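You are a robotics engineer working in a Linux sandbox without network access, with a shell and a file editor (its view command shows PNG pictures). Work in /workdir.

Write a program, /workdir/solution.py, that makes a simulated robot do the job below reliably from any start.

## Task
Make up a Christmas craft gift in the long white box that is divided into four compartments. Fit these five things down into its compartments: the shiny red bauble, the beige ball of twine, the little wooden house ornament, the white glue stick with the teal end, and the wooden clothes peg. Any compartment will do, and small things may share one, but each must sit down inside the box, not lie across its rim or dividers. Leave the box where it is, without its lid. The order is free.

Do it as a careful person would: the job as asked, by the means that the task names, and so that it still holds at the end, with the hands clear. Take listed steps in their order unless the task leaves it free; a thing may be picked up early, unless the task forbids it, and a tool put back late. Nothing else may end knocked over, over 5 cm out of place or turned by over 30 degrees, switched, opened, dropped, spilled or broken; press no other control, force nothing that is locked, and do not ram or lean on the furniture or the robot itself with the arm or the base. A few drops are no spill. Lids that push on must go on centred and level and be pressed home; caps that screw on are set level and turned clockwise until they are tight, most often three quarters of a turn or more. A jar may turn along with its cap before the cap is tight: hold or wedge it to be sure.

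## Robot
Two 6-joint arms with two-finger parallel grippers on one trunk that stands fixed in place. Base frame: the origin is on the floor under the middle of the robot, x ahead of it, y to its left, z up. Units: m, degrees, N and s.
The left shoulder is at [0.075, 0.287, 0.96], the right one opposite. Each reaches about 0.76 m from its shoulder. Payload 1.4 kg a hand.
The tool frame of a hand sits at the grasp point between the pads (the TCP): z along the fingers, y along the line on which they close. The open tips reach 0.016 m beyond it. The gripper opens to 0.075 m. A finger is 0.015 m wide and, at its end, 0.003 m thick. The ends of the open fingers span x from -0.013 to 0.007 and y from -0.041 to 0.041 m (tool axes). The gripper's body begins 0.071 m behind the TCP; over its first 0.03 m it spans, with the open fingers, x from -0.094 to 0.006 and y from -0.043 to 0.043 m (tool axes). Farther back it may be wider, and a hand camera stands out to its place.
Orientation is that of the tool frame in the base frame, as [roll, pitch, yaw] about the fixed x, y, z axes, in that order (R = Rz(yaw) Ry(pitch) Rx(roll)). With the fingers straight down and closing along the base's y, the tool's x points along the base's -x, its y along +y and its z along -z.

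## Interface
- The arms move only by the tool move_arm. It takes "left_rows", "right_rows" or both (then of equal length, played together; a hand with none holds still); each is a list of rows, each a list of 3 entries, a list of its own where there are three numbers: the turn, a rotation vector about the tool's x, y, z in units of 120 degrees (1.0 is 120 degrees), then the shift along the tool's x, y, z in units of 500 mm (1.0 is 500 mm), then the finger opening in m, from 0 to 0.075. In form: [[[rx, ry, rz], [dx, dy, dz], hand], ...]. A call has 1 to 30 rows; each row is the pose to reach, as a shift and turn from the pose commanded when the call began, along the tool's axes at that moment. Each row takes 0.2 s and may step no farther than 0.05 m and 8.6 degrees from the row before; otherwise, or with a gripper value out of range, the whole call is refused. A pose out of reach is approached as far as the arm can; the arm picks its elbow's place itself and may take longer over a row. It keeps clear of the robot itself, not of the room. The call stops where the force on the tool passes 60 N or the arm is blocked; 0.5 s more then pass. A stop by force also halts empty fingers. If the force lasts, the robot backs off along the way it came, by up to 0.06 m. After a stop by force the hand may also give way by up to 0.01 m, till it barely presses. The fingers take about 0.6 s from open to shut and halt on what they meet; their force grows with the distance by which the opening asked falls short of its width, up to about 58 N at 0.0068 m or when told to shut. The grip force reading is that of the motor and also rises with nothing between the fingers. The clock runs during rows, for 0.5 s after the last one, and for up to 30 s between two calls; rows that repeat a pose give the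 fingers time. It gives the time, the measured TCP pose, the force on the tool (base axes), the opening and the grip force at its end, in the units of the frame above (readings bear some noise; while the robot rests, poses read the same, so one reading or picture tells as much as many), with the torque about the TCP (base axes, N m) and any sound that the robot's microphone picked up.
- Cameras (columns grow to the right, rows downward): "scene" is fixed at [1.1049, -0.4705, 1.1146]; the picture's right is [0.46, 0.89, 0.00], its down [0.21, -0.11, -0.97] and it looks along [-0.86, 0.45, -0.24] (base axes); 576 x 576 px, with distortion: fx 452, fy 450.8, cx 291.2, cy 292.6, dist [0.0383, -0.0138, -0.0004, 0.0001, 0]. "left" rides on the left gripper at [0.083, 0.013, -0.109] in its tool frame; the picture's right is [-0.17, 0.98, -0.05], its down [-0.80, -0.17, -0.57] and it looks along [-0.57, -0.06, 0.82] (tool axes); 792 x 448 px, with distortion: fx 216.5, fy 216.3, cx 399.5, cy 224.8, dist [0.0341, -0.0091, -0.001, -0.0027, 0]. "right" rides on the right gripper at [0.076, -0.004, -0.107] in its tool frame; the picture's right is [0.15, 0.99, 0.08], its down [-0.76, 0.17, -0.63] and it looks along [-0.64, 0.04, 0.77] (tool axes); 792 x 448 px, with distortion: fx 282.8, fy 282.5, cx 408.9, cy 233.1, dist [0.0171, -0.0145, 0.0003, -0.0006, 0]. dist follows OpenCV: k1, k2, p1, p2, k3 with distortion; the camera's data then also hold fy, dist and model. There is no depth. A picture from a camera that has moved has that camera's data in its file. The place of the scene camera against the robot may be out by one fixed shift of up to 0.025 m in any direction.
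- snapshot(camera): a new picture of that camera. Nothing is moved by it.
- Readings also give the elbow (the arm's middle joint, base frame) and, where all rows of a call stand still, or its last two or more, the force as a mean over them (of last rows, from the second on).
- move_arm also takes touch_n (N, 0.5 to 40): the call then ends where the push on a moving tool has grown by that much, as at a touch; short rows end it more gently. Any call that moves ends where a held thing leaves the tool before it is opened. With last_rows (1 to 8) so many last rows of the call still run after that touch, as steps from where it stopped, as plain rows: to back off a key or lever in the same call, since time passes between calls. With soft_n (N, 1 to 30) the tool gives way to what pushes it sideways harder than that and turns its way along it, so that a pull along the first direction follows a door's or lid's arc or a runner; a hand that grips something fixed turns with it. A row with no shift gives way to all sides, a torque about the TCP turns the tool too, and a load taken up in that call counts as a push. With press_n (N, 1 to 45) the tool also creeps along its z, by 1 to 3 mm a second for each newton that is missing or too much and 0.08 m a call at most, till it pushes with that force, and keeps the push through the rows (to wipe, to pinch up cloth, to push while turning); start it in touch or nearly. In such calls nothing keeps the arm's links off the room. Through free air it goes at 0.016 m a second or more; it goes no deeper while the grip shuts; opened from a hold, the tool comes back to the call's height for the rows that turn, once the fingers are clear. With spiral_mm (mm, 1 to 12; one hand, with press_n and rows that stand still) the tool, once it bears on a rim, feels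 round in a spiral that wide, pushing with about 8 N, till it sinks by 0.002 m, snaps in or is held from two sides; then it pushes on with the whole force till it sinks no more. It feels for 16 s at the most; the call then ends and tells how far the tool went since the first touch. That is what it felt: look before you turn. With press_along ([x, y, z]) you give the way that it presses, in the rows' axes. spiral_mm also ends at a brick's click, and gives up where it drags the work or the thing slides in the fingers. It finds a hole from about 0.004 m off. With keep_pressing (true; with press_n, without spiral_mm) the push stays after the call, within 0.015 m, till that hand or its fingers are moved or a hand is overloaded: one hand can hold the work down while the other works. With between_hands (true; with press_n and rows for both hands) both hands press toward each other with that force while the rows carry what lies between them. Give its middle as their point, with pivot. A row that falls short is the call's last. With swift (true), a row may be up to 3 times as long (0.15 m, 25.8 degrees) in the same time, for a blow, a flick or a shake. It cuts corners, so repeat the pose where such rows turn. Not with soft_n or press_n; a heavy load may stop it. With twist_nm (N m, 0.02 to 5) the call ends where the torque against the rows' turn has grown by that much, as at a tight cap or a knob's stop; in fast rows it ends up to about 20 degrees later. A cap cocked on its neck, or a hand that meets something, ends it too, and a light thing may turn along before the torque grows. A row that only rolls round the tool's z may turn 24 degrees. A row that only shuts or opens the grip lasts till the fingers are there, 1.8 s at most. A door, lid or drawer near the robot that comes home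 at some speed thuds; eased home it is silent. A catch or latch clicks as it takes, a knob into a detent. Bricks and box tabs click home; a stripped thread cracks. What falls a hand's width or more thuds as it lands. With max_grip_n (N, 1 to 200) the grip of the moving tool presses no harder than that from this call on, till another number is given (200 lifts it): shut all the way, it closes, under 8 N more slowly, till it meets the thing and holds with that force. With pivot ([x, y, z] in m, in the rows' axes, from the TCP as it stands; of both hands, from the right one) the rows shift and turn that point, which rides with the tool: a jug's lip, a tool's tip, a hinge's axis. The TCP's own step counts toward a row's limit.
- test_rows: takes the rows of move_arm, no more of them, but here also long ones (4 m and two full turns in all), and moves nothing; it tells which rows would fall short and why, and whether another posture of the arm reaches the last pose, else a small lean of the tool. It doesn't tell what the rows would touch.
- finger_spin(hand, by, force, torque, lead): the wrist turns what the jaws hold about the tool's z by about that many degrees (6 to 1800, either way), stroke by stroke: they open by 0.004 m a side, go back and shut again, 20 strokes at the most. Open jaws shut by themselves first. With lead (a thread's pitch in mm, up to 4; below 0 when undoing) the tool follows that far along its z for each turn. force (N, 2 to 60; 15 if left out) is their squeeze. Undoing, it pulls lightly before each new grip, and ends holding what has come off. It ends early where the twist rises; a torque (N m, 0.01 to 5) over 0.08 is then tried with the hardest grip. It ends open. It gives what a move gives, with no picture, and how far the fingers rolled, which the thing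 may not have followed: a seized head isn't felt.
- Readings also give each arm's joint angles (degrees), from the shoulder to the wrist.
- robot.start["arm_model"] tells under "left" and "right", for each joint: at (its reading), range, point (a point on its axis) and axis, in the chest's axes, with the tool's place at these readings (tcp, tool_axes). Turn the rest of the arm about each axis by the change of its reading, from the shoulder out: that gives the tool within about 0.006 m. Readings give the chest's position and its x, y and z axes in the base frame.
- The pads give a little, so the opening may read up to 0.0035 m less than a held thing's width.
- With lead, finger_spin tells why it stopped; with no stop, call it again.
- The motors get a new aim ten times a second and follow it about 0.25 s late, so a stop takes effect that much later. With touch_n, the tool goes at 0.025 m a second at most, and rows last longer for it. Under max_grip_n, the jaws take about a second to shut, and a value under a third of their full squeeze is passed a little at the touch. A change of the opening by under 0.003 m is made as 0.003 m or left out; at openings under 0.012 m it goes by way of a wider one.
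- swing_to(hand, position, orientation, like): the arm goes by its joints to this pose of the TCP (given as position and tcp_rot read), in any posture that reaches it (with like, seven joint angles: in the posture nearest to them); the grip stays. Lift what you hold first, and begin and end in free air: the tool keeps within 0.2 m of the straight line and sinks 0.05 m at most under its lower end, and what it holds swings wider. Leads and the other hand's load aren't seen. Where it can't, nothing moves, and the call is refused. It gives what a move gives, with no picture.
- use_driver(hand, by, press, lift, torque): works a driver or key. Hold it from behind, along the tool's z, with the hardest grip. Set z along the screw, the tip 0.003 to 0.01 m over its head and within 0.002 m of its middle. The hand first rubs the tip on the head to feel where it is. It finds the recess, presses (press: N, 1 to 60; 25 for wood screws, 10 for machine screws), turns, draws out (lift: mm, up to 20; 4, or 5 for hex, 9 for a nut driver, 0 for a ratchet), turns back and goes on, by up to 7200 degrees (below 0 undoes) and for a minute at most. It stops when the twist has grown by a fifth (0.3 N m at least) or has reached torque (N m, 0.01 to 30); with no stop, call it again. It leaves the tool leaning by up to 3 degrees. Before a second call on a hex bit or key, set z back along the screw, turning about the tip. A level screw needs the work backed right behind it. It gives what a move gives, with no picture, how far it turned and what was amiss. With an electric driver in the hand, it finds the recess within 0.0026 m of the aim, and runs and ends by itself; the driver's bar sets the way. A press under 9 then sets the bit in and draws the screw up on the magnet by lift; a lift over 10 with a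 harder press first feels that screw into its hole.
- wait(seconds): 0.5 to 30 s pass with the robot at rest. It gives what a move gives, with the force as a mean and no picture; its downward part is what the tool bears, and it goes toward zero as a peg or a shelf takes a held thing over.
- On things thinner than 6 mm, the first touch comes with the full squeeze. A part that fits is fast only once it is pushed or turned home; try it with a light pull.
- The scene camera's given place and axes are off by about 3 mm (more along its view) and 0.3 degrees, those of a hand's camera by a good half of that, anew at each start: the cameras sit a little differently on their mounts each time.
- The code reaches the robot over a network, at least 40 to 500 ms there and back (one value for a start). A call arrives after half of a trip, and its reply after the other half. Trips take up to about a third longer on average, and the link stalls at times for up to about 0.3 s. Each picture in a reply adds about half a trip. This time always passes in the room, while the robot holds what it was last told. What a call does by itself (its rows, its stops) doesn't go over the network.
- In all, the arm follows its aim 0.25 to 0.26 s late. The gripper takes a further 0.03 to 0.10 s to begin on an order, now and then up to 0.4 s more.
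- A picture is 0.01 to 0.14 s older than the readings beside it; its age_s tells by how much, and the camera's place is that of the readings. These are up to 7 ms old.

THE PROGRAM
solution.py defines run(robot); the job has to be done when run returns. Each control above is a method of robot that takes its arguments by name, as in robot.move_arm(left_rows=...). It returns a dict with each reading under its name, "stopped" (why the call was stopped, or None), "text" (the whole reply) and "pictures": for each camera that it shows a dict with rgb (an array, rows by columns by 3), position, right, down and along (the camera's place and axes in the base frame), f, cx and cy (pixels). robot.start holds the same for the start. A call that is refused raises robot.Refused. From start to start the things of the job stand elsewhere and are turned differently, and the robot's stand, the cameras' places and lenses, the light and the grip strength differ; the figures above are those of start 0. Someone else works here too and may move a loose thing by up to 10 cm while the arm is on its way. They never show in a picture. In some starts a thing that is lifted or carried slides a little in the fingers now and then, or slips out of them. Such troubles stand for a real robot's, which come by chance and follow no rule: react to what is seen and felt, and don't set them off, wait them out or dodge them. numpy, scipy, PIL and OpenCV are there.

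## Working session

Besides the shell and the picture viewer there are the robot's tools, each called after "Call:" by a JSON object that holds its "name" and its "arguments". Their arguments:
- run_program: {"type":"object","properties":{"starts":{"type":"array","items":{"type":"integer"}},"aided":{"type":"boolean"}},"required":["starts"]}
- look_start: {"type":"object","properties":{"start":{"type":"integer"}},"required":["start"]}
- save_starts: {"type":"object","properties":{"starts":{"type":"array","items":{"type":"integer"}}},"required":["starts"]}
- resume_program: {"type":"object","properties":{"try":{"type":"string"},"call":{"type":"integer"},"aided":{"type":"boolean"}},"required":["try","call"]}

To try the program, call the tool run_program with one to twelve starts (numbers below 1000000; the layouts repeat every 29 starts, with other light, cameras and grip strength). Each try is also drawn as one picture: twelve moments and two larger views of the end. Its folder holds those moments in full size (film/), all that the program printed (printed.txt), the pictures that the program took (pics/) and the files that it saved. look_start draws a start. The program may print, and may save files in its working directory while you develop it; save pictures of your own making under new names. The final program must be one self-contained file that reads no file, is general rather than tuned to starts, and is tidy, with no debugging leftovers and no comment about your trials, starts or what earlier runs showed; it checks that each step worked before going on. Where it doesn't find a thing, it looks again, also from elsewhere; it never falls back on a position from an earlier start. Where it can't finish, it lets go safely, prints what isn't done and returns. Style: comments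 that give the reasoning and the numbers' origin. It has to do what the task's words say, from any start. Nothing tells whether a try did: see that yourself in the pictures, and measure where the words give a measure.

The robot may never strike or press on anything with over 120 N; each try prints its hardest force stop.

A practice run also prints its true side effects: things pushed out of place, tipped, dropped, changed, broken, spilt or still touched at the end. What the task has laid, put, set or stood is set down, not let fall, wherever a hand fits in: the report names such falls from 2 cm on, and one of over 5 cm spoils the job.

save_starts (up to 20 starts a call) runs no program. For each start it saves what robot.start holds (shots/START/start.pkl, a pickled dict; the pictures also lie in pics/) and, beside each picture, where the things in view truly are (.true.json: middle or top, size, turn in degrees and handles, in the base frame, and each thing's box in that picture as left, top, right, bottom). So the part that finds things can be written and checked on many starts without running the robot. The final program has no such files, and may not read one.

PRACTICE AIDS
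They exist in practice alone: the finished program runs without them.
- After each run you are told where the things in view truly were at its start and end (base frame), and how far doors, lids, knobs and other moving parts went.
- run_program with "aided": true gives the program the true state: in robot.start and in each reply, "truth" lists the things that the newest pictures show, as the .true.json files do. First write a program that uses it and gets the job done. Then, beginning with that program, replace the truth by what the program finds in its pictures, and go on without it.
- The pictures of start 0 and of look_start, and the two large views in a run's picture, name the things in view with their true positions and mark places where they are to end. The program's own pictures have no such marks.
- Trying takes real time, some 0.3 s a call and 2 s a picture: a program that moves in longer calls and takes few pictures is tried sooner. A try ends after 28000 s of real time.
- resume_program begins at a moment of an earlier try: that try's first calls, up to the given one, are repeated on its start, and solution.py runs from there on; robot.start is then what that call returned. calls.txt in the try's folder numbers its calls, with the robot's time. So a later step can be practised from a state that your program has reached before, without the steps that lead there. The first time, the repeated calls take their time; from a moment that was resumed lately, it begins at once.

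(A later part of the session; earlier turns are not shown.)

```bash
cd /workdir && cat parts/50_calib.py parts/60_arm.py
```

```text
# --------------------------------------------------------------- calibration

class Calibration:
    """Where the hands, their cameras and the box truly are.

    The hands lie centimetres and degrees from where they are read, but for steady
    reasons: the joints' zeros, the links' sag, the arm's seat and the camera's mount.
    A Kalman filter learns these from every picture of the box and of the fingers.
    """

    # An arm's errors: the joints' zeros, the sag of arm and wrist, the seat's and the
    # mount's twist, and 16 slow waves over the postures for what these leave unexplained.
    # Their usual values and spreads were fitted to pictures of the box.
    WAVES = RANDOM.normal(0, 1.4, (6, 8))
    USUAL = np.r_[np.zeros(6), 0.4, 1.3, np.zeros(4), -1.1, np.zeros(103)] * DEG
    ARM_SPREAD = np.r_[np.array([0.3, 0.4, 0.4, 2.2, 1.5, 2.5, 0.3, 1.3]) * DEG,
                       np.repeat([7 * MM, 0.5 * DEG, 2.5 * MM, 0.25 * DEG], 3),
                       np.repeat([0.5 * MM, 0.04 * DEG], 48)]
    PART = {"left": np.arange(116), "right": np.arange(116, 232), "box": np.arange(232, 236)}
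    SCATTER = 0.5, 0.08  # mm and degrees that differ from picture to picture
    SURPRISE = 22  # chi-square of six numbers that chance passes once in a thousand

    def __init__(self, start):
        self.mount = {hand: inverse(read_pose(start, hand)) @ View(start["pictures"][hand]).pose
                      for hand in SIDE}
        # The box (x, y, z, heading) is somewhere ahead, on a top of a desk's height.
        self.state = np.r_[self.USUAL, self.USUAL, 0.55, 0, 0.76, 0]
        self.spread = np.diag(np.r_[self.ARM_SPREAD, self.ARM_SPREAD, 0.3, 0.3, 0.015, 3] ** 2)

    def values(self, part, state=None):
        return (self.state if state is None else state)[..., self.PART[part]]

    def box(self, state=None):
        values = self.values("box", state)
        return pose(about(2, values[..., 3]), values[..., :3])

    def errors(self, hand, joints, state=None):
        """At these readings: the joints' errors, and the poses that go before and after
        the kinematics."""
        zeros, sag, seat, _, waves = np.split(self.values(hand, state), [6, 8, 14, 20], -1)
        slopes = np.cumsum(joints[..., 1:4], -1) - [0, ELBOW_STRAIGHT, 0]
        # A link's weight bends the joints before it; the links get lighter outward.
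        load = np.zeros_like(joints)
        load[..., 1:4] = np.sin(slopes) @ [[1, 0, 0], [0.6, 0.6, 0], [0.15, 0.15, 1]]
        load[..., 4] = 0.5 * np.sin(joints[..., 4]) * np.cos(slopes[..., 2])
        phases = joints @ self.WAVES
        rest = np.einsum("...ij,...j->...i", waves.reshape(waves.shape[:-1] + (6, 16)),
                         np.concatenate([np.cos(phases), np.sin(phases)], -1))
        base = pose(place=arm_base(hand))
        return (zeros + np.repeat(sag, 3, -1) * load, base @ twist(seat) @ inverse(base),
                twist(rest))

    def tool(self, hand, joints, state=None):
        """The true tool pose at joint readings."""
        bend, before, after = self.errors(hand, joints, state)
        return before @ forward(hand, joints + bend) @ after

    def joints(self, hand, tool, rounds=3):
        """The joint readings at which the tool truly has this pose."""
        joints = backward(hand, tool)
        for _ in range(rounds):
            bend, before, after = self.errors(hand, joints)
            joints = backward(hand, inverse(before) @ tool @ inverse(after)) - bend
        return joints

    def eye(self, hand, state=None):
        """The camera's pose in the tool's frame."""
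        return self.mount[hand] @ twist(self.values(hand, state)[..., 14:20])

    def camera(self, view, state=None):
        return self.tool(view.hand, view.joints, state) @ self.eye(view.hand, state)

    def box_from(self, view):
        """The box's pose in a view's camera frame, as a function of the state."""
        return lambda state: inverse(self.camera(view, state)) @ self.box(state)

    def loosen_box(self, shift, angle):
        """Allow for the box having slid by about so many mm and degrees."""
        index = self.PART["box"]
        self.spread[index, index] += np.array([shift * MM, shift * MM, 0, angle * DEG]) ** 2

    def loosen_arm(self, hand, share):
        """Give the arm's errors, but for the camera's mount, back a share of their spread."""
        index = self.PART[hand][:14]
        self.spread[index, index] += (share * self.ARM_SPREAD[:14]) ** 2

    def linearised(self, predict, state):
        """A predicted pose, the rates of its twist by the state, and its own scatter."""
        poses = predict(state + 1e-6 * np.eye(len(state) + 1, len(state), -1))
        rates = untwist(inverse(poses[0]) @ poses[1:]).T / 1e-6
        return poses[0], rates, covariance(*self.SCATTER, inverse(poses[0]))

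    def doubt(self, predict):
        _, rates, scatter = self.linearised(predict, self.state)
        return rates @ self.spread @ rates.T + scatter

    def learn(self, predict, seen, known):
        """Take in a pose seen with the information `known`, unless it is unbelievable."""
        state = self.state
        for _ in range(4):
            expected, rates, scatter = self.linearised(predict, state)
            miss = untwist(inverse(expected) @ seen) + rates @ (state - self.state)
            doubt = rates @ self.spread @ rates.T + scatter + 2 * np.linalg.inv(known + np.eye(6))
            gain = np.linalg.solve(doubt, rates @ self.spread).T
            state = self.state + gain @ miss
        if miss @ np.linalg.solve(doubt, miss) > self.SURPRISE:
            return False
        self.state, self.spread = state, self.spread - gain @ doubt @ gain.T
        return True

    def sight_fingers(self, view):
        """Learn the camera's mount from the outline of the fingers."""
        view.pose = self.eye(view.hand)
        fingers = gripper_shape(view.gap)
        shifts = grid(*[np.arange(-9, 9.1, 0.75) * MM] * 3)
        where = pose(place=shifts[view.match(fingers, pose()[None], shifts, 1.2)[0].argmax()])
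        where, known = fit([view], fingers, where, covariance(3, 0.25, view.pose),
                           (2, 1.5, 1, 1), pose())
        return self.learn(lambda state: inverse(self.eye(view.hand, state)),
                          inverse(view.pose) @ where, known)

    def sight_box(self, view, others=()):
        """Learn from the box's outline about where it is expected. True if it is there,
        False if it is not, None if too little of it is in sight to tell."""
        view.pose, box = self.camera(view), self.box()
        if view.match(BOX, box[None], others=others)[1] < 0.2:
            return None
        doubt = 2 * self.doubt(self.box_from(view)) + covariance(np.array([1, 1, 0]), 0.2)
        best = fit_box(view, box[None], doubt, box, others)
        if best.clarity < BOX_CLEAR:
            poses = box @ twist(RANDOM.multivariate_normal(np.zeros(6), doubt / 2, 300))
            shifts = grid(*[np.arange(-3, 4) * 5 * MM] * 2, [0])
            starts = likeliest(view, poses, shifts, 4)
            best = max(best, fit_box(view, starts, doubt, box, others), key=lambda f: f.score)
        sighting = self.box_from(view), best.seen, best.known
        learnt = best.clarity > BOX_FAINT and self.learn(*sighting)
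        if not learnt and best.clarity > BOX_CLEAR and best.score > 0.2:
            # So clear a sight is right: either the box has slid or the filter is too sure.
            self.loosen_box(8, 3)
            self.loosen_arm(view.hand, 0.4)
            learnt = self.learn(*sighting)
        view.pose = self.camera(view)
        return bool(learnt)

    def find_box(self, views, others=()):
        """Search views for the box anywhere in reach; the fullest sight of it counts."""
        fits = []
        for view in views:
            view.pose = self.camera(view)
            height = self.box()[2, 3]
            middles = grid(np.arange(0.38, 0.76, 0.09), np.arange(-0.27, 0.28, 0.09),
                           height + np.array([-15, 0, 15]) * MM)
            headings = pose(about(2, np.arange(0, 180, 5) * DEG))
            poses = np.concatenate([shifted(headings, middle) for middle in middles])
            starts = likeliest(view, poses, grid(*[np.arange(-7, 8) * 6 * MM] * 2, [0]), 10)
            fits.append((fit_box(view, starts, covariance(20, 4), None, others), view))
            if fits[-1][0].score > BOX_CLEAR:
                break
        best, view = max(fits, key=lambda pair: pair[0].score)
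        if best.clarity < BOX_FAINT or best.score < BOX_FAINT / 2:
            return False
        # The box looks the same turned by half a turn: keep the nearer heading.
        flipped = (view.pose @ best.seen)[:3, 0] @ self.box()[:3, 0] < 0
        self.loosen_box(100, 45)
        half_turn = pose(about(2, np.pi * flipped))
        if not self.learn(lambda state: self.box_from(view)(state) @ half_turn,
                          best.seen, best.known):
            return False
        return any([self.sight_box(other, others) for other in views if other is not view])


# ---------------------------------------------------------------------- arms

TRAVEL_HEIGHT = 115 * MM  # the house's loop, the highest thing in reach, ends at 95 mm


class Setback(Exception):
    """A step did not go as planned: the hand has to come clear and look again."""


def within_reach(joints):
    """Room (radians) that a posture leaves. A nearly straight elbow follows badly, so
    it counts as ending 10 degrees early."""
    return np.minimum(joint_room(joints), joints[..., 2] - JOINT_LOW[2] - 10 * DEG)


def pointing(hand, place, tilt, heading):
    """A tool pose with the fingers down, tilted away from the arm's base (degrees)."""
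    out = np.arctan2(*(place - arm_base(hand))[1::-1])
    return pose(about(2, out) @ about(1, np.pi - tilt * DEG) @ about(2, out - heading * DEG), place)


def drawn_back(tool, rise):
    """A tool pose raised along the pads' plane, so that they pass what lies between them."""
    way = UP - tool[:3, 1] * tool[2, 1]
    return shifted(tool, way * rise / way[2])


class Arm:
    """One arm, moved by true tool poses.

    `aim` is the posture last commanded and `joints` the one read. Friction holds each
    joint a little behind its aim, on the side that it came from (`drag`, -1 to 1).
    """

    FRICTION = np.array([0.14, 0.45, 0.35, 0.22, 0.15, 0.2]) * DEG  # a low measured lag

    def __init__(self, robot, hand, calibration):
        self.robot, self.hand, self.calibration = robot, hand, calibration
        self.note(robot.start)
        self.aim, self.drag, self.opening = self.joints, np.zeros(6), WIDEST
        self.friction = 1.3 * self.FRICTION
        self.load = self.grasp = None  # the thing held, and its pose in the tool's frame

    def note(self, reply):
        self.joints = backward(self.hand, read_pose(reply, self.hand))
        self.gap = reply[self.hand + "_finger_gap"]

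    def tool(self):
        return self.calibration.tool(self.hand, self.joints)

    def posture(self, tool):
        """Joints for a tool pose; if that is too far, the hand tilts outward till it reaches."""
        out = unit(np.cross(tool[:3, 3] - arm_base(self.hand), UP))
        tilted = pose(turn(np.arange(60)[:, None] * DEG * out) @ tool[:3, :3], tool[:3, 3])
        joints = self.calibration.joints(self.hand, tilted)
        joints[:, 4:] = np.clip(joints[:, 4:], JOINT_LOW[4:] + DEG, JOINT_HIGH[4:] - DEG)
        return joints[np.minimum(within_reach(joints), 0).argmax()]

    def miss(self, tool):
        """By what distance and angle the hand is off its posture for a tool pose."""
        here, there = forward(self.hand, np.array([self.joints, self.posture(tool)]))
        return norm(untwist(inverse(here) @ there).reshape(2, 3))

    def send(self, aims, **options):
        """Command a run of postures, cut into rows of 40 mm and 8 degrees at most.
        False if the robot fell short of them."""
        rows, gap = [self.aim], self.gap
        for aim in aims:
            fine = forward(self.hand, np.linspace(rows[-1], aim, 21))
            steps = untwist(inverse(fine[:-1]) @ fine[1:])
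            size = np.maximum(norm(steps[:, :3]) / 0.04, norm(steps[:, 3:]) / (8 * DEG)).max()
            rows += list(np.linspace(rows[-1], aim, int(20 * size) + 2)[1:])
        for first in range(0, len(rows) - 1, 30):
            batch = np.array(rows[first:first + 31])
            poses = forward(self.hand, batch)
            options[self.hand + "_rows"] = [
                [list(step[3:] / (120 * DEG)), list(step[:3] / 0.5), float(self.opening)]
                for step in untwist(inverse(poses[0]) @ poses[1:])]
            reply = self.robot.move_arm(**options)
            self.note(reply)
            short = reply["stopped"] or any("out of reach" in key for key in reply)
            self.aim = self.joints if short else batch[-1]  # cut short, it holds where it is
            if reply["stopped"]:
                raise Setback(f"the {self.hand} arm stopped: {reply['stopped']}")
            if short:
                return False
        return True

    def follow(self, postures, free=True):
        """Move so that the readings pass through these postures. In free air, what a joint
        falls short by after turning back tells its friction."""
        start, turned_from = self.joints, self.drag
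        aims, aim, last = [], self.aim, start
        for posture in postures:
            drag = np.clip(self.drag + (posture - last) / (0.25 * DEG), -1, 1)
            aim = aim + self.friction * (drag - self.drag)
            if abs(posture - last).max() > 8 * DEG:
                aims.append(aim + 0.05 * (posture - last))  # all joints break loose together
            aim, last, self.drag = aim + posture - last, posture, drag
            aims.append(aim)
        if self.send(aims) and free:
            trust = 0.1 / (1 + (abs(last - start).max() / (15 * DEG)) ** 2)  # far off, sag differs
            self.friction += trust * (last - self.joints) * (self.drag - turned_from)
            self.friction = np.clip(self.friction, self.FRICTION / 2, 3 * self.FRICTION)

    def above(self, tool, height):
        """This pose, raised as far as hand and load need to clear a height over the table."""
        for _ in range(3):
            reached = self.calibration.tool(self.hand, self.posture(tool))
            balls = gripper_at(reached, self.gap)
            if self.load:
                balls = np.vstack([balls, balls_at(reached @ self.grasp, self.load.balls)])
            lack = self.calibration.box()[2, 3] + height - (balls[:, 2] - balls[:, 3]).min()
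            tool = shifted(tool, max(lack, 0) * UP)
        return tool

    def travel(self, goal):
        """Go straight up, and then over everything to the goal or to the place above it."""
        start = self.tool()
        ends = [self.above(tool, TRAVEL_HEIGHT) for tool in (start, goal)]
        if (ends[0] - start)[2, 3] > 5 * MM:
            self.glide(ends[0], step=25 * MM)
        path = self.calibration.tool(self.hand, np.linspace(*map(self.posture, ends), 6)[1:])
        self.follow([self.posture(self.above(tool, TRAVEL_HEIGHT)) for tool in path])

    def settle(self, tool):
        """Correct in free air till the tool is at a pose."""
        for _ in range(4):
            if (self.miss(tool) < (0.8 * MM, DEG)).all():
                return
            self.follow([self.posture(tool)])

    def glide(self, goal, step=12 * MM, push=6):
        """Go straight to a pose in short steps, each of which makes good the last one's error.
        False if something holds the hand back by more than `push` (N)."""
        start = self.tool()
        way, swing = (goal - start)[:3, 3], turn_vector(goal[:3, :3] @ start[:3, :3].T)
        lag, lead = self.aim - self.joints, 0
        for share in np.linspace(0, 1, int(norm(way) / step) + 2)[1:]:
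            tool = pose(turn(share * swing) @ start[:3, :3], start[:3, 3] + share * way)
            for _ in range(6):
                self.follow([self.posture(tool)], free=False)
                behind = (tool - self.tool())[:3, 3] @ unit(way)
                if behind < (step / 4 if share < 1 else step / 10):
                    lag, lead = self.aim - self.joints, 0
                    break
                # The soft joints press with 0.45 N for each mm that the aim runs ahead.
                stuck = lead > 0 and (lead + behind) * 0.45 / MM > push
                lead += behind
                if stuck:
                    self.send([self.joints + lag])
                    return False
        return True

    def reach(self, tool):
        """Go to a pose near the things, from above. True if the hand was nearly there."""
        near = (self.miss(tool) < (10 * MM, 8 * DEG)).all()
        if not near:
            self.travel(tool)
            self.settle(self.above(tool, TRAVEL_HEIGHT))
            if not self.glide(tool, step=20 * MM):
                raise Setback("something is in the hand's way")
        self.settle(tool)
        return near

    def grip(self, opening, **options):
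        self.opening = np.clip(opening, 0, WIDEST)
        self.send([self.aim] * 3, **options)

    def look(self):
        """A picture from this hand, with the posture at which it was taken."""
        view = View(self.robot.snapshot(camera=self.hand)["pictures"][self.hand], self.hand,
                    gap=self.gap)
        view.joints = backward(self.hand, view.pose @ inverse(self.calibration.mount[self.hand]))
        return view
```

```bash
cd /workdir && cat parts/70_plan.py parts/80_job.py
```

```text
# ------------------------------------------------------------------ planning
# The fingers flare to 10 cm, the compartments are 6.5 cm wide and the far ones lie at
# the end of the arms' reach. So grip and resting place are chosen together, by a random
# search for the least risk. Room is reckoned with balls, as rows of (x, y, z, radius).

PICK_PLAY, RELEASE_PLAY = 20 * MM, 6 * MM  # opening beyond a thing's width
GENTLE_FALL = 15 * MM  # from 2 cm on a thing counts as let fall


def past_corner(a, b):
    """Signed distance from the quarter plane in which a and b are both negative."""
    return np.where(np.minimum(a, b) > 0, np.sqrt(a * a + b * b), np.maximum(a, b))


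def slot_sides(slot):
    """Where compartment 0 to 3 begins and ends along the box."""
    low = np.where(slot > 0, (slot - 2) * DIVIDER_PITCH + DIVIDER / 2, WALL - BOX_X)
    high = np.where(slot < 3, (slot - 1) * DIVIDER_PITCH - DIVIDER / 2, BOX_X - WALL)
    return np.float32(low * MM), np.float32(high * MM)


def slot_at(place):
    """The compartment at a place in the box's frame; None beside the box."""
    if abs(place[0]) < BOX_X * MM and abs(place[1]) < BOX_Y * MM:
        return np.clip(np.floor(place[0] / (DIVIDER_PITCH * MM)) + 2, 0, 3)
    return None


def box_room(balls, slot=None):
    """Clearance of balls (box frame) that come down beside the box or into a compartment."""
    x, y, z, radius = np.moveaxis(balls, -1, 0)
    z = z - 2 * MM  # a finger's edge dips between two of its balls
    over_rim = z - BOX_TOP * MM
    beside = past_corner(abs(x) - BOX_X * MM, abs(y) - BOX_Y * MM)
    room = past_corner(beside, over_rim)
    if slot is not None:
        low, high = slot_sides(np.asarray(slot)[..., None])
        within = np.minimum(past_corner(-beside - WALL * MM, over_rim),
                            past_corner(np.minimum(x - low, high - x), z - DIVIDER_TOP * MM))
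        # Only the hand's large parts may hang outside: a wall could pass between small balls.
        room = np.where(radius > 14 * MM, np.maximum(within, room), within)
    return (room - radius).min(-1)


def ball_room(coming, lying):
    """Clearance of balls (..., n, 4) that come from above to balls (m, 4) that lie there."""
    room = np.full(coming.shape[:-1], np.float32(0.1))
    if len(lying):
        outside = np.maximum((lying[:, :3] - lying[:, 3:]).min(0) - UP - coming[..., :3],
                             coming[..., :3] - (lying[:, :3] + lying[:, 3:]).max(0))
        near = outside.max(-1) < coming[..., 3] + 15 * MM
        x, y, z, radius = coming[near].T.copy()
        room[near] = np.min([np.sqrt((x - a) ** 2 + (y - b) ** 2 + np.maximum(z - c, 0) ** 2) - r
                             for a, b, c, r in np.float32(lying)], 0) - radius
    return room.min(-1)


def risk(room):
    """1 at a touch, falling off with 2.5 mm, which is about how exactly the hand moves."""
    depth = -np.float64(room) / (2.5 * MM)
    return np.where(depth < 0, np.exp(np.minimum(depth, 0)), (1 + depth) ** 2)


def reach_risk(calibration, hand, tool):
    """Risk of a tool pose, and of the last 15 mm down to it; a degree counts as 1 mm."""
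    room = np.minimum(*[within_reach(calibration.joints(hand, shifted(tool, rise * UP), 1))
                        for rise in (0, 0.015)])
    joints = backward(hand, tool)
    too_far = norm((forward(hand, joints) - tool)[..., :3, 3])
    # Past 50 degrees of tilt the forearm comes down among the things on the table.
    flat = np.maximum(np.arccos(-0.999 * tool[..., 2, 2]) - 50 * DEG, 0) / (15 * DEG)
    return risk(room / DEG * MM - too_far) + flat ** 2 + 0.5 * (1 + tool[..., 2, 2])


Way = namedtuple("Way", "risk side slot genes opening pick grasp spot lying coming")


def among(ways, index):
    return Way(*[field[index] for field in ways])


class Planner:
    """The ways to take one thing from where it lies and set it into the box.

    A way has the fingers' opening and the tool's pose at the pick, the thing's pose in
    the tool's frame (`grasp`) and in the box's at the release (`spot`), and the balls of
    the thing (`lying`) and of thing and gripper (`coming`) there. It is made from 16
    genes between -1 and 1: eight for the grip and eight for the spot.
    """

    def __init__(self, calibration, thing, where, around):
        self.calibration, self.thing, self.where = calibration, thing, where
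        self.around = around  # the balls of each other thing, in the box's frame
        self.reserved = []  # those of the things and grippers that are still to come
        self.held = None  # once gripped: the grasp, and the gap between the pads

    def grips(self, hand, genes):
        """For genes of grips: risk, opening, tool pose, grasp and the width held."""
        thing, rotation = self.thing, self.where[:3, :3]
        heading, cant, lean, slide, climb, bite, skew, tip = genes.T
        across = (about(2, np.pi * heading) @ about(0, 45 * DEG * cant))[:, :, 1] @ rotation
        if len(thing.flats):
            across = thing.flats[(across @ thing.flats.T).argmax(1)]
        spans = across @ thing.body.corners.T
        width, middle = np.ptp(spans, axis=1), (spans.max(1) + spans.min(1)) / 2
        point = np.c_[slide, 0 * slide, np.maximum(climb, 0) * abs(across[:, 1])] * thing.slide
        point += across * (middle - (point * across).sum(1))[:, None]
        y = across @ rotation.T
        x = unit(np.cross(UP + 1e-6, y))
        upright = pose(np.stack([x, y, np.cross(x, y)], -1), apply(self.where, point))
        bite = thing.bite + (3 + 7 * bite) * MM
        # The pad's middle line runs back from the tip by 0.3 mm for each mm up.
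        leaning = (pose(about(1, -(10 + 65 * lean) * DEG))
                   @ pose(place=np.c_[MM + 0.3 * bite, 0 * bite, bite - 16 * MM]))
        grasp = inverse(upright @ leaning) @ self.where
        # The hand may come askew: the light thing then turns square to the pads as they shut.
        tool = upright @ pose(about(2, 30 * DEG * skew ** 3) @ about(0, 30 * DEG * tip ** 3)) @ leaning
        needed = 2 * abs(apply(inverse(tool) @ self.where, thing.shape.corners)[..., 1]).max(1)
        opening = np.minimum(needed + PICK_PLAY, WIDEST)

        to_box = inverse(self.calibration.box())
        gripper = gripper_at(to_box @ tool, opening)
        risks = (reach_risk(self.calibration, hand, tool) + risk(bite - thing.bite + 4 * MM)
                 + risk(2 * (gripper[..., 2] - gripper[..., 3]).min(1) + 4 * MM)
                 + risk(box_room(gripper, slot_at((to_box @ self.where)[:3, 3])))
                 + sum(risk(ball_room(gripper, balls) - 3 * MM) for balls in self.around)
                 + 0.05 * slide ** 2 + (point[:, 2] / (30 * MM)) ** 2 + 0.3 * y[:, 2] ** 2
                 + 2 * skew ** 4 + 6 * tip ** 4)
        if len(thing.loop):
            x, y, z, radius = np.moveaxis(balls_at(grasp, thing.loop), -1, 0)
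            # Distance from a shut finger: from its tip, its front, its slanting back, its pad.
            off = np.max([z - 16 * MM, x - 7 * MM, 0.62 * z - 0.79 * x - 16.5 * MM,
                          width[:, None] / 2 - abs(y)], 0)
            risks += risk((np.minimum(off, z + 66 * MM) - radius).min(1) + 2 * MM)
        return risks, opening, tool, grasp, width

    def ways(self, hand, genes):
        thing, box = self.thing, self.calibration.box()
        if self.held:
            grasp, width = (np.repeat([value], len(genes), 0) for value in self.held)
            risks, opening, pick = 0, width, self.where @ inverse(grasp)
        else:
            risks, opening, pick, grasp, width = self.grips(hand, genes[:, :8])
        sway, (heading, drop, slot, along, across) = genes[:, 8:11], genes[:, 11:].T
        slot = np.floor(1.999 * slot + 2)
        spot = pose(about(2, np.pi * heading) @ self.where[:3, :3] @ turn(sway * thing.sway))
        balls = balls_at(spot, thing.balls)
        least = (balls[..., :3] - balls[..., 3:]).min(1).T
        most = (balls[..., :3] + balls[..., 3:]).max(1).T
        inner = (BOX_Y - WALL) * MM
        for k, share, (low, high) in (0, along, slot_sides(slot)), (1, across, (-inner, inner)):
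            spot[:, k, 3] = ((1 - share) * (low - least[k]) + (1 + share) * (high - most[k])) / 2
        spot[:, 2, 3] = FLOOR * MM - least[2] + (drop + 1) ** 2 * 9 * MM
        rest = FLOOR * MM - (thing.body.corners @ self.where[2, :3]).min()
        fall = np.maximum(spot[:, 2, 3] - rest, 0)
        place = spot @ inverse(grasp)
        lying, gripper = balls_at(spot, thing.balls), gripper_at(place, width + RELEASE_PLAY)
        coming = np.concatenate([lying, gripper], 1)
        # A finger that grazes a wall only nudges the box; a thing on its top edge is stuck.
        risks = (risks + reach_risk(self.calibration, hand, box @ place)
                 + risk(box_room(lying, slot) + MM) + risk(box_room(gripper, slot) + 2.5 * MM)
                 + risk((gripper[..., 2] - gripper[..., 3]).min(1) + 3 * MM)
                 + sum(risk(ball_room(coming, balls)) for balls in self.around)
                 + sum(risk(ball_room(lying * [1, 1, -1, 1], balls * [1, 1, -1, 1]))
                       for balls in self.reserved)
                 + 0.3 * fall / GENTLE_FALL + (fall / GENTLE_FALL) ** 3 + 0.05 * (sway ** 2).sum(1))
        if thing is BAUBLE:  # its loop has to end under the dividers' tops, too
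            risks += risk(DIVIDER_TOP * MM + fall - lying[:, 1:, 2].max(1))
        return Way(risks, np.full(len(genes), SIDE[hand]), slot, genes, opening, pick, grasp, spot,
                   lying, coming)

    def search(self, hand, seeds=np.zeros((0, 16)), slot=None, rounds=30):
        """The least risky way for each of 15 parts of each compartment (or of one), best
        first. Keeping them all lets things make room for each other."""
        genes = np.vstack([seeds, RANDOM.uniform(-1, 1, (1500, 16))])
        kept, kept_risks = np.zeros((0, 16)), np.zeros(0)
        for scale in np.geomspace(0.4, 0.08, rounds):
            if slot is not None:
                genes[:, 13] = (slot - 1.5) / 2
            risks = np.r_[kept_risks, self.ways(hand, genes).risk]
            genes, risks = np.vstack([kept, genes])[risks.argsort()], np.sort(risks)
            parts = np.floor((0.9995 * genes[:, 13:] + 1) / 2 * [4, 3, 5]) @ [15, 5, 1]
            first = np.sort(np.unique(parts, return_index=True)[1])
            kept, kept_risks = genes[first], risks[first]
            odds = 1 / (kept_risks + 1)
            genes = kept[RANDOM.choice(len(kept), 500, p=odds / odds.sum())]
            genes += (RANDOM.normal(0, scale, genes.shape) * RANDOM.exponential(1, (500, 1))
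                      * (RANDOM.random(genes.shape) < 0.3))
            genes[:, [0, 11]] = wrap(np.pi * genes[:, [0, 11]]) / np.pi
            genes = np.clip(genes, -1, 1)
        return self.ways(hand, kept)

    def revise(self, hand, way):
        """A way brought up to date; if it has grown riskier, the best one in its compartment."""
        same = among(self.ways(hand, way.genes[None]), 0)
        if same.risk < way.risk + 0.3:
            return same
        return among(self.search(hand, way.genes[None], way.slot), 0)


def arrange(options):
    """One way for each thing, in their order, so that together they risk least."""
    beam = [(0.0, [])]
    for ways in options:
        longer = []
        for total, chosen in beam:
            risks = total + ways.risk + sum(risk(ball_room(ways.coming, way.lying))
                                            + 0.1 * (ways.slot == way.slot) for way in chosen)
            longer += [(risks[k], chosen + [among(ways, k)]) for k in np.argsort(risks)[:25]]
        longer.sort(key=lambda entry: entry[0])
        # No more than four alike in their compartments, or these would crowd out the rest.
        beam, counts = [], Counter()
        for total, chosen in longer:
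            slots = tuple(way.slot for way in chosen)
            counts[slots] += 1
            if counts[slots] <= (4 if len(chosen) > 1 else 15) and len(beam) < 120:
                beam.append((total, chosen))
    return beam[0]


# --------------------------------------------------------------------- scene

TABLE = np.array([(0.27, -0.55), (0.8, 0.55)])  # the part of it that the arms can reach
# True sights have a likeness of 0.65 to 1.3, false ones mostly under 0.5.
SURE, LIKELY = 0.8, 0.5


class Scene:
    """What the pictures have shown. The things' poses are kept in the box's frame, since
    the cameras are calibrated against the box."""

    def __init__(self, calibration):
        self.calibration, self.places = calibration, {}

    def where(self, thing):
        return self.calibration.box() @ self.places[thing]

    def bodies(self, but=None):
        return [(thing.body, self.where(thing)) for thing in self.places if thing is not but]

    def around(self, thing):
        return [balls_at(place, other.balls) for other, place in self.places.items()
                if other is not thing]

    def seated(self, thing):
        """Whether a thing is down in a compartment: it reaches the lower half of it, and its
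        body ends within 1 cm of the rim (the twine and the house are nearly as tall)."""
        if thing not in self.places or slot_at(self.places[thing][:3, 3]) is None:
            return False
        heights = apply(self.places[thing], thing.body.corners)[:, 2] / MM
        return heights.min() < DIVIDER_TOP / 2 and heights.max() < BOX_TOP + 10

    def look(self, arm, fingers=False):
        """Take a picture and learn from it how the hand holds its load and where the box is."""
        view = arm.look()
        if fingers:
            self.calibration.sight_fingers(view)
        view.pose = self.calibration.eye(arm.hand)
        view.blank(gripper_shape(view.gap), pose())
        if arm.load:
            arm.grasp = in_hand(view, arm.load, arm.grasp)
            view.blank(arm.load.body, arm.grasp)
        return view

    def watch(self, arm):
        view = self.look(arm)
        if self.calibration.sight_box(view, self.bodies(arm.load)) is False:
            print("box not seen")
        return view

    def find(self, thing, views, reach=None):
        """Search views for a thing, within `reach` of its last place or on the whole table.
        Notes its place if it is likely there; returns its likeness."""
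        for view in views:
            view.pose = self.calibration.camera(view)
        box = self.calibration.box()
        others = [(BOX, box)] + self.bodies(thing)
        corners = TABLE if reach is None else self.where(thing)[:2, 3] + [[-reach], [reach]]
        best, found = 0, None
        for k, rests in enumerate(thing.rests):
            for score, where in search(views, thing, *corners, box[2, 3], rests, others)[:1]:
                score *= 0.85 if k else 1  # in doubt it lies the usual way up
                if score > best:
                    best, found = score, where
            if best > SURE:
                break
        if best > LIKELY:
            found = with_loop(views, found, others) if thing is BAUBLE else found
            self.places[thing] = inverse(box) @ found
        return best


# ----------------------------------------------------------------------- job

# For the left hand (the right one mirrors them): place, tilt, heading. From 25 cm over the
# table the three lookouts cover this arm's half of it.
PARKED = (0.25, 0.48, 1.02), 0, 0
LOOKOUTS = [((0.33, 0.25, 1.02), 0, -10), ((0.46, 0.24, 1.0), 5, -15), ((0.39, 0.07, 1.0), 0, 0)]
GRIP_FORCE = 20  # N; ample for things of under 100 g


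def station(arm, place, tilt, heading):
    side = SIDE[arm.hand]
    return pointing(arm.hand, np.multiply(place, (1, side, 1)), tilt, side * heading)


class Job:
    def __init__(self, robot):
        self.calibration = Calibration(robot.start)
        self.scene = Scene(self.calibration)
        self.arms = {side: Arm(robot, hand, self.calibration) for hand, side in SIDE.items()}
        self.seeds = {}

    def park(self, but=None):
        for arm in self.arms.values():
            if arm is not but and arm.miss(station(arm, *PARKED))[0] > 0.04:
                arm.travel(station(arm, *PARKED))

    def survey(self):
        views = []
        for arm in self.arms.values():
            self.park(but=arm)
            own = []
            for lookout in LOOKOUTS:
                arm.travel(station(arm, *lookout))
                own.append(self.scene.look(arm, fingers=True))
            if not views or False in map(self.calibration.sight_box, own[::-1]):
                if not self.calibration.find_box(own[::-1]):
                    print("no box")
            views += own
        for thing in BAUBLE, TWINE, GLUE, HOUSE, PEG:
            self.scene.find(thing, views)

    def plan(self, things):
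        """The planner and way for the first of the things, leaving room for the others."""
        planners, options = [], []
        for thing in things:
            planner = Planner(self.calibration, thing, self.scene.where(thing), self.scene.around(thing))
            ways = []
            for hand in SIDE:
                ways.append(planner.search(hand, self.seeds.get((thing, hand), np.zeros((0, 16)))))
                self.seeds[thing, hand] = ways[-1].genes
            planners.append(planner)
            options.append(Way(*map(np.concatenate, zip(*ways))))
        first, *later = arrange(options)[1]
        planners[0].reserved = [way.coming for way in later]
        return planners[0], first

    def take(self, arm, planner, way):
        """Close in on a thing, looking at each stage, then grip it and lift it."""
        thing, views = planner.thing, []
        arm.opening = WIDEST
        arm.travel(way.pick @ pose(place=(0, 0, -0.14)))
        for _ in range(5):
            views.append(self.scene.watch(arm))
            if min(self.scene.find(thing, some, 20 * MM) for some in (views[-1:], views)) < LIKELY:
                raise Setback("it is not where it was")
            planner.where = self.scene.where(thing)
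            way = planner.revise(arm.hand, way)
            arm.opening = way.opening
            top = apply(planner.where, thing.shape.corners)[:, 2].max()
            if arm.reach(drawn_back(way.pick, top + 30 * MM - way.pick[2, 3])) and len(views) > 1:
                break
        arm.glide(way.pick)
        if arm.miss(way.pick)[0] > 5 * MM:
            raise Setback("the fingers did not get down beside it")
        arm.grip(0, max_grip_n=GRIP_FORCE)
        width = np.ptp(apply(way.grasp, thing.body.corners)[:, 1])
        if not -5 * MM < arm.gap - width < 5 * MM:
            raise Setback("the fingers did not shut on it as they should")
        arm.load, arm.grasp = thing, way.grasp
        self.scene.watch(arm)
        return way

    def set_down(self, arm, planner, way):
        """Carry the load over its compartment, look, lower it and let go."""
        thing = arm.load
        for _ in range(3):
            for _ in range(5):
                place = self.calibration.box() @ way.spot @ inverse(arm.grasp)
                hover = arm.above(place, (BOX_TOP + 10) * MM)
                if arm.reach(hover) and planner.held:
                    break
                self.scene.watch(arm)
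                planner.held = arm.grasp, arm.gap
                way = planner.revise(arm.hand, way)
            arm.glide(place)
            if arm.miss(place)[0] < 8 * MM:
                break
            arm.glide(hover)
            planner.held = None
            self.calibration.loosen_box(3, 1)
        self.scene.watch(arm)
        self.scene.places[thing] = inverse(self.calibration.box()) @ arm.tool() @ arm.grasp
        self.let_go(arm)
        self.calibration.loosen_box(2, 0.7)

    def let_go(self, arm):
        arm.load = None
        arm.grip(arm.gap + RELEASE_PLAY + 2 * MM)
        arm.glide(drawn_back(arm.tool(), 45 * MM))

    def look_for(self, arm, thing):
        """Look at a thing's last place from three sides and find it there or near."""
        views = []
        arm.travel(arm.tool())
        arm.opening = WIDEST
        place = self.scene.where(thing)[:3, 3]
        out = np.arctan2(*(place - arm_base(arm.hand))[1::-1]) / DEG
        for heading in -50, 50:
            arm.travel(pointing(arm.hand, place, 0, out + heading) @ pose(place=(0, 0, -0.18)))
            views.append(self.scene.watch(arm))
        return any(self.scene.find(thing, views, reach) > LIKELY for reach in (0.04, 0.16))

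    def do(self):
        self.survey()
        for _ in range(7):
            things = [thing for thing in THINGS if not self.scene.seated(thing)]
            if not things:
                break
            planner, way = self.plan([thing for thing in things if thing in self.scene.places])
            arm = self.arms[way.side]
            try:
                self.park(but=arm)
                self.set_down(arm, planner, self.take(arm, planner, way))
            except Setback as setback:
                print(f"{planner.thing.name}: {setback}")
                self.let_go(arm)
            self.look_for(arm, planner.thing)
        self.park()


def run(robot):
    Job(robot).do()
```

```bash
cd /workdir && cat dev/trace.py dev/replay.py dev/lib.py dev/seg.sh dev/build.sh; ls runs; ls runs/008_start0 | head -30
```

```text
# ---- development tracing (not part of the final program)
import builtins,pickle,time,traceback
np.set_printoptions(precision=1,suppress=True,linewidth=220)
_LOG=open('log.txt','w',buffering=1);_REC=[];_S={'n':0,'pic':0,'t':0,'truth':{}}
def _log(*a): builtins.print(f"[{_S['n']} {_S['t']:.0f}s]",*a,file=_LOG)
def print(*a): _log('PRINT',*a);builtins.print(*a)
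_LONG={'box':'divided bauble box',TWINE:'ball of twine',HOUSE:'wooden house ornament',BAUBLE:'boxed bauble',GLUE:'glue stick',PEG:'clothes peg'}
def _a(T): return f'tilt{np.arccos(-T[2,2]*.9999)/DEG:3.0f} cant{np.arcsin(T[2,1])/DEG:4.0f} lean{np.arctan2(-T[2,0],-T[2,2])/DEG:4.0f}'
def _p(T): return f"{T[:3,3]/MM} rpy{Rotation.from_matrix(T[:3,:3]).as_euler('xyz',degrees=True).round()}"
def _w(w): return f"{'LR'[int(w.side<0)]}{w.slot:.0f} risk {w.risk:.1f} pick {_a(w.pick)} sk{(30*w.genes[6:8]**3).round()} grasp {w.grasp[:3,3]/MM} place {_a(w.spot@inverse(w.grasp))} spot {_p(w.spot)} room {box_room(w.lying,w.slot)/MM:.0f} {box_room(w.coming[len(w.lying):],w.slot)/MM:.0f}"
class _Robot:
    def __init__(s,r): s.r=r;s.start=r.start;s.Refused=r.Refused;_REC.append(r.start);_S['truth'].update({t['name']:t for t in r.start.get('truth',[])})
    def move_arm(s,**k):
        o=s.r.move_arm(**k);_S['n']+=1;_S['t']=o['t'];_S['last']=o;_REC.append({a:b for a,b in o.items() if a not in('text','truth')})
        odd={a:b for a,b in o.items() if b and a not in('t','text','truth','pictures') and not a.startswith(('left_','right_','chest')) and 'allow a turn' not in a}
        if odd:_log('ODD',odd)
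        return o
    def snapshot(s,**k):
        o=s.r.snapshot(**k);_S['n']+=1;_S['pic']+=1;_REC.append(o);_S['truth'].update({t['name']:t for t in o.get('truth',[])});return o
def _wrap(owner,name,after):
    f=getattr(owner,name) if owner else globals()[name]
    def g(*a,**k):
        t=time.process_time();r=f(*a,**k);_S['dt']=time.process_time()-t;after(r,*a,**k);return r
    setattr(owner,name,g) if owner else globals().__setitem__(name,g)
def _draw(view,items,name):
    im=cv2.resize(view.rgb[...,::-1],None,fx=1.5,fy=1.5,interpolation=cv2.INTER_CUBIC)
    for sh,T,col in items:
        _,P,px,st=view.outline(sh,T[None])
        for p,s,z in zip(px,st,P[:,2]):
            a=((p-s*.25+.5)*1.5-.5)*16;b=((p+s*.25+.5)*1.5-.5)*16
            if z>.02 and abs(a).max()<1e6: cv2.line(im,tuple(int(x) for x in a),tuple(int(x) for x in b),col,1,cv2.LINE_AA,4)
    cv2.imwrite(name,im)
def _follow(r,s,postures,**k):
    B=inverse(s.calibration.box());T=s.tool();G=s.calibration.tool(s.hand,postures[-1])
    _log('   mv',s.hand[0],'at',(B@T)[:3,3]/MM,'err',(B@T-B@G)[:3,3]/MM,'lead',(forward(s.hand,s.aim)-forward(s.hand,s.joints))[:3,3]/MM,'F',_S['last'][s.hand+'_ft_force'],f'gap {s.gap/MM:.1f}','dq',((s.joints-postures[-1])/DEG*10).round())
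def _look(v,s):
    v.n=_S['n'];_log(f'  pic {v.n}',s.hand,_a(s.tool()),'friction',s.friction/s.FRICTION)
def _sight(r,s,v,others=()):
    m=np.ravel(v.match(BOX,s.box()[None],others=others))
    _log(f'  box in pic {v.n}',r,f'{m[0]/(m[1]+.01):.2f} seen {m[1]:.2f}',s.state[-4:-1]/MM,round(s.state[-1]/DEG,1));_draw(v,[(BOX,s.box(),(255,0,0))]+[(a,b,(0,255,255)) for a,b in others],f'b{v.n:03d}.jpg')
def _find(r,s,th,views,*a,**k):
    _log(f' find {th.name} {[v.n for v in views]} {a} -> {r:.2f}',_p(s.places[th]) if th in s.places else None,f"{_S['dt']:.0f}s")
    if th in s.places and len(views)<5:
        for v in views:_draw(v,[(th.shape,s.where(th),(0,255,0))],f'f{v.n:03d}.jpg')
def _inhand(r,v,th,g):
    m=np.ravel(v.match(th.body,r[None],blur=.8))
    _log(f'  in hand pic {v.n} {m[0]/(m[1]+.1)/th.outline:.2f} seen {m[1]:.2f} moved',(r-g)[:3,3]/MM,turn_vector(r[:3,:3]@g[:3,:3].T)/DEG);_draw(v,[(th.shape,g,(0,0,255)),(th.shape,r,(0,255,0))],f'h{v.n:03d}.jpg')
_wrap(Arm,'follow',_follow);_wrap(Arm,'look',_look);_wrap(Calibration,'sight_box',_sight);_wrap(Scene,'find',_find);_wrap(None,'in_hand',_inhand)
_wrap(Arm,'glide',lambda r,s,g,**k:_log('  glide',r,k,'miss',s.miss(g)/[MM,DEG]))
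_wrap(Arm,'grip',lambda r,s,o,**k:_log(f'  grip {o/MM:.1f} gap {s.gap/MM:.1f}',_S['last'][s.hand+'_grip_force'],'at',(inverse(s.calibration.box())@s.tool())[:3,3]/MM))
_wrap(Planner,'revise',lambda r,s,h,w,**k:_log(' revise',f"{_S['dt']:.0f}s",_w(r)))
_wrap(None,'arrange',lambda r,o:[_log(f'PLAN {r[0]:.1f}',_w(w)) for w in r[1]])
_wrap(Calibration,'find_box',lambda r,s,*a:_log(' find_box',r,f"{_S['dt']:.0f}s"))
_run=run
def run(robot):
    t=time.time()
    try:_run(_Robot(robot))
    except Exception: print(traceback.format_exc())
    finally:
        _log(f'END real {time.time()-t:.0f}s cpu {time.process_time():.0f}s pics',_S['pic']);pickle.dump(_REC,open('rec.pkl','wb'))
from lib import *
class Done(Exception): pass
class Fake:
    def __init__(s,run): s.rec=pickle.load(open(glob.glob(f'/workdir/runs/{run}/rec.pkl')[-1],'rb'));s.start=s.rec[0];s.n=0
    def move_arm(s,**k): s.n+=1;return s.rec[s.n]
    def snapshot(s,**k): s.n+=1;return s.rec[s.n]
def views(run,upto=10**9):
    """calibrated views of a run: dict call->view, and the calibration"""
    R=Fake(run);cal=Calibration(R.start);sc=Scene(cal);A={h:Arm(R,h,cal) for h in SIDE};V={};own=[]
    for n,r in enumerate(R.rec[1:upto+1],1):
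        if 'left_position' in r:
            for a in A.values(): a.note(r)
            continue
        h=list(r['pictures'])[0];R.n=n-1;v=sc.look(A[h],fingers=len(V)<6);v.n=n;V[n]=v;v.truth={t['name']:t for t in r.get('truth',[])}
        if len(V)<=6:
            own.append(v)
            if len(own)==3: cal.find_box(own[::-1]);own=[]
        else: cal.sight_box(v)
        if len(V)==6:
            for w in V.values(): w.pose=cal.camera(w);w.box=cal.box()
        v.box=cal.box()
    return V,cal,R
def true_in(v,name,R):
    t={**{t['name']:t for t in R.start['truth']},**v.truth};B=boxpose(t[LONG['box']])
    if B[:3,0]@v.box[:3,0]<0: B=B@pose(about(2,np.pi))
    return v.box@inverse(B)@tpose2(t[LONG[name]],name,B[2,3])
import os; os.environ["OMP_NUM_THREADS"]=os.environ["OPENBLAS_NUM_THREADS"]="1"
import sys,glob,pickle,time,os
sys.path.insert(0,'/workdir/dev')
for _f in sorted(glob.glob('/workdir/parts/*.py')): exec(compile(open(_f).read(),_f,'exec'))
from mont import mont
np.set_printoptions(precision=2,suppress=True,linewidth=200)
cv2.setNumThreads(1)
LONG={'box':'divided bauble box','twine':'ball of twine','house':'wooden house ornament','bauble':'boxed bauble','glue':'glue stick','peg':'clothes peg'}
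def load(s): return pickle.load(open(glob.glob(f'/workdir/runs/00[456]_start{s}/log.pkl')[0],'rb'))
def readp(r,h): return pose(Rotation.from_euler('xyz',r[h+'_tcp_rot'],degrees=True).as_matrix(),r[h+'_position'])
def boxpose(t): return pose(about(2,t['yaw']*DEG),t['centre'][:2]+[(t['foot_top_z'][0]+t['centre'][2]-0.033)/2])
def draw(view,items,scale=1,crop=None,mask=False):
    im=view.rgb[...,::-1].copy()
    if mask: im[view.usable==0]//=2
    o=np.zeros(2)
    if crop is not None:
        c,r=crop; o=np.round(np.array(c)-r); im=cv2.warpAffine(im,np.float32([[1,0,-o[0]],[0,1,-o[1]]]),(2*r,2*r))
    im=cv2.resize(im,None,fx=scale,fy=scale,interpolation=cv2.INTER_CUBIC)
    for sh,T,col in items:
        _,P,px,st=view.outline(sh,T[None])
        for p,s,z in zip(px,st,P[:,2]):
            if z<0.02: continue
            a=((p-s*.25-o+.5)*scale-.5)*16; b=((p+s*.25-o+.5)*scale-.5)*16
            if abs(a).max()<1e6: cv2.line(im,tuple(int(x) for x in a),tuple(int(x) for x in b),col,1,cv2.LINE_AA,4)
    return im
def cview(s,i,d,_c={}):
    if not _c:_c['c']=pickle.load(open('/workdir/dev/cams.pkl','rb'));_c['b']=pickle.load(open('/workdir/dev/boxfit.pkl','rb'))
    v=View(d['log'][i]['pic']);v.pose=_c['c'][s][i];v.usable=_c['b'][s][i][4].copy();return v
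def tru(d,i,n):
    for j in list(range(i,-1,-1)):
        for t in d['log'][j]['truth']:
            if t['name']==LONG[n]: return t
    return d['truth'][LONG[n]]
TH=dict(bauble=BAUBLE,twine=TWINE,glue=GLUE,house=HOUSE,peg=PEG)
def tpose2(t,n,z):
    T=pose(about(2,(t['yaw']+dict(glue=90,house=-30).get(n,0))*DEG),t['centre'][:2]+[z])
    return T@pose(place=(dict(bauble=-0.023,house=-0.002).get(n,0),0,0))@TH[n].rests[0][0]
#!/bin/bash
# dev/seg.sh run from to : log lines by call number
awk -v a=$2 -v b=$3 '{n=substr($1,2)+0; if(n>=a&&n<=b) print}' /workdir/runs/$1/log.txt | sed 's/  */ /g; s/\[ /[/g; s/\. / /g; s/\.\]/]/g' | cut -c1-${4:-200}
#!/bin/bash
# dev/build.sh [extra files]: solution.py = parts + extras
cd /workdir; cat parts/*.py "$@" > solution.py; python -m py_compile solution.py && wc -l solution.py
003_start0
004_start0
004_start1
005_start10
005_start11
005_start12
005_start13
005_start2
005_start3
005_start4
005_start5
005_start6
005_start7
005_start8
005_start9
006_start3
007_start0
008_start0
008_start1
008_start3
b002.jpg
b004.jpg
b009.jpg
b011.jpg
b013.jpg
b015.jpg
b030.jpg
b037.jpg
b050.jpg
b064.jpg
b076.jpg
b078.jpg
b080.jpg
b097.jpg
b106.jpg
b125.jpg
b139.jpg
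b157.jpg
b173.jpg
b175.jpg
b178.jpg
b191.jpg
b202.jpg
b216.jpg
b229.jpg
b241.jpg
b243.jpg
b245.jpg
b258.jpg
b267.jpg
```

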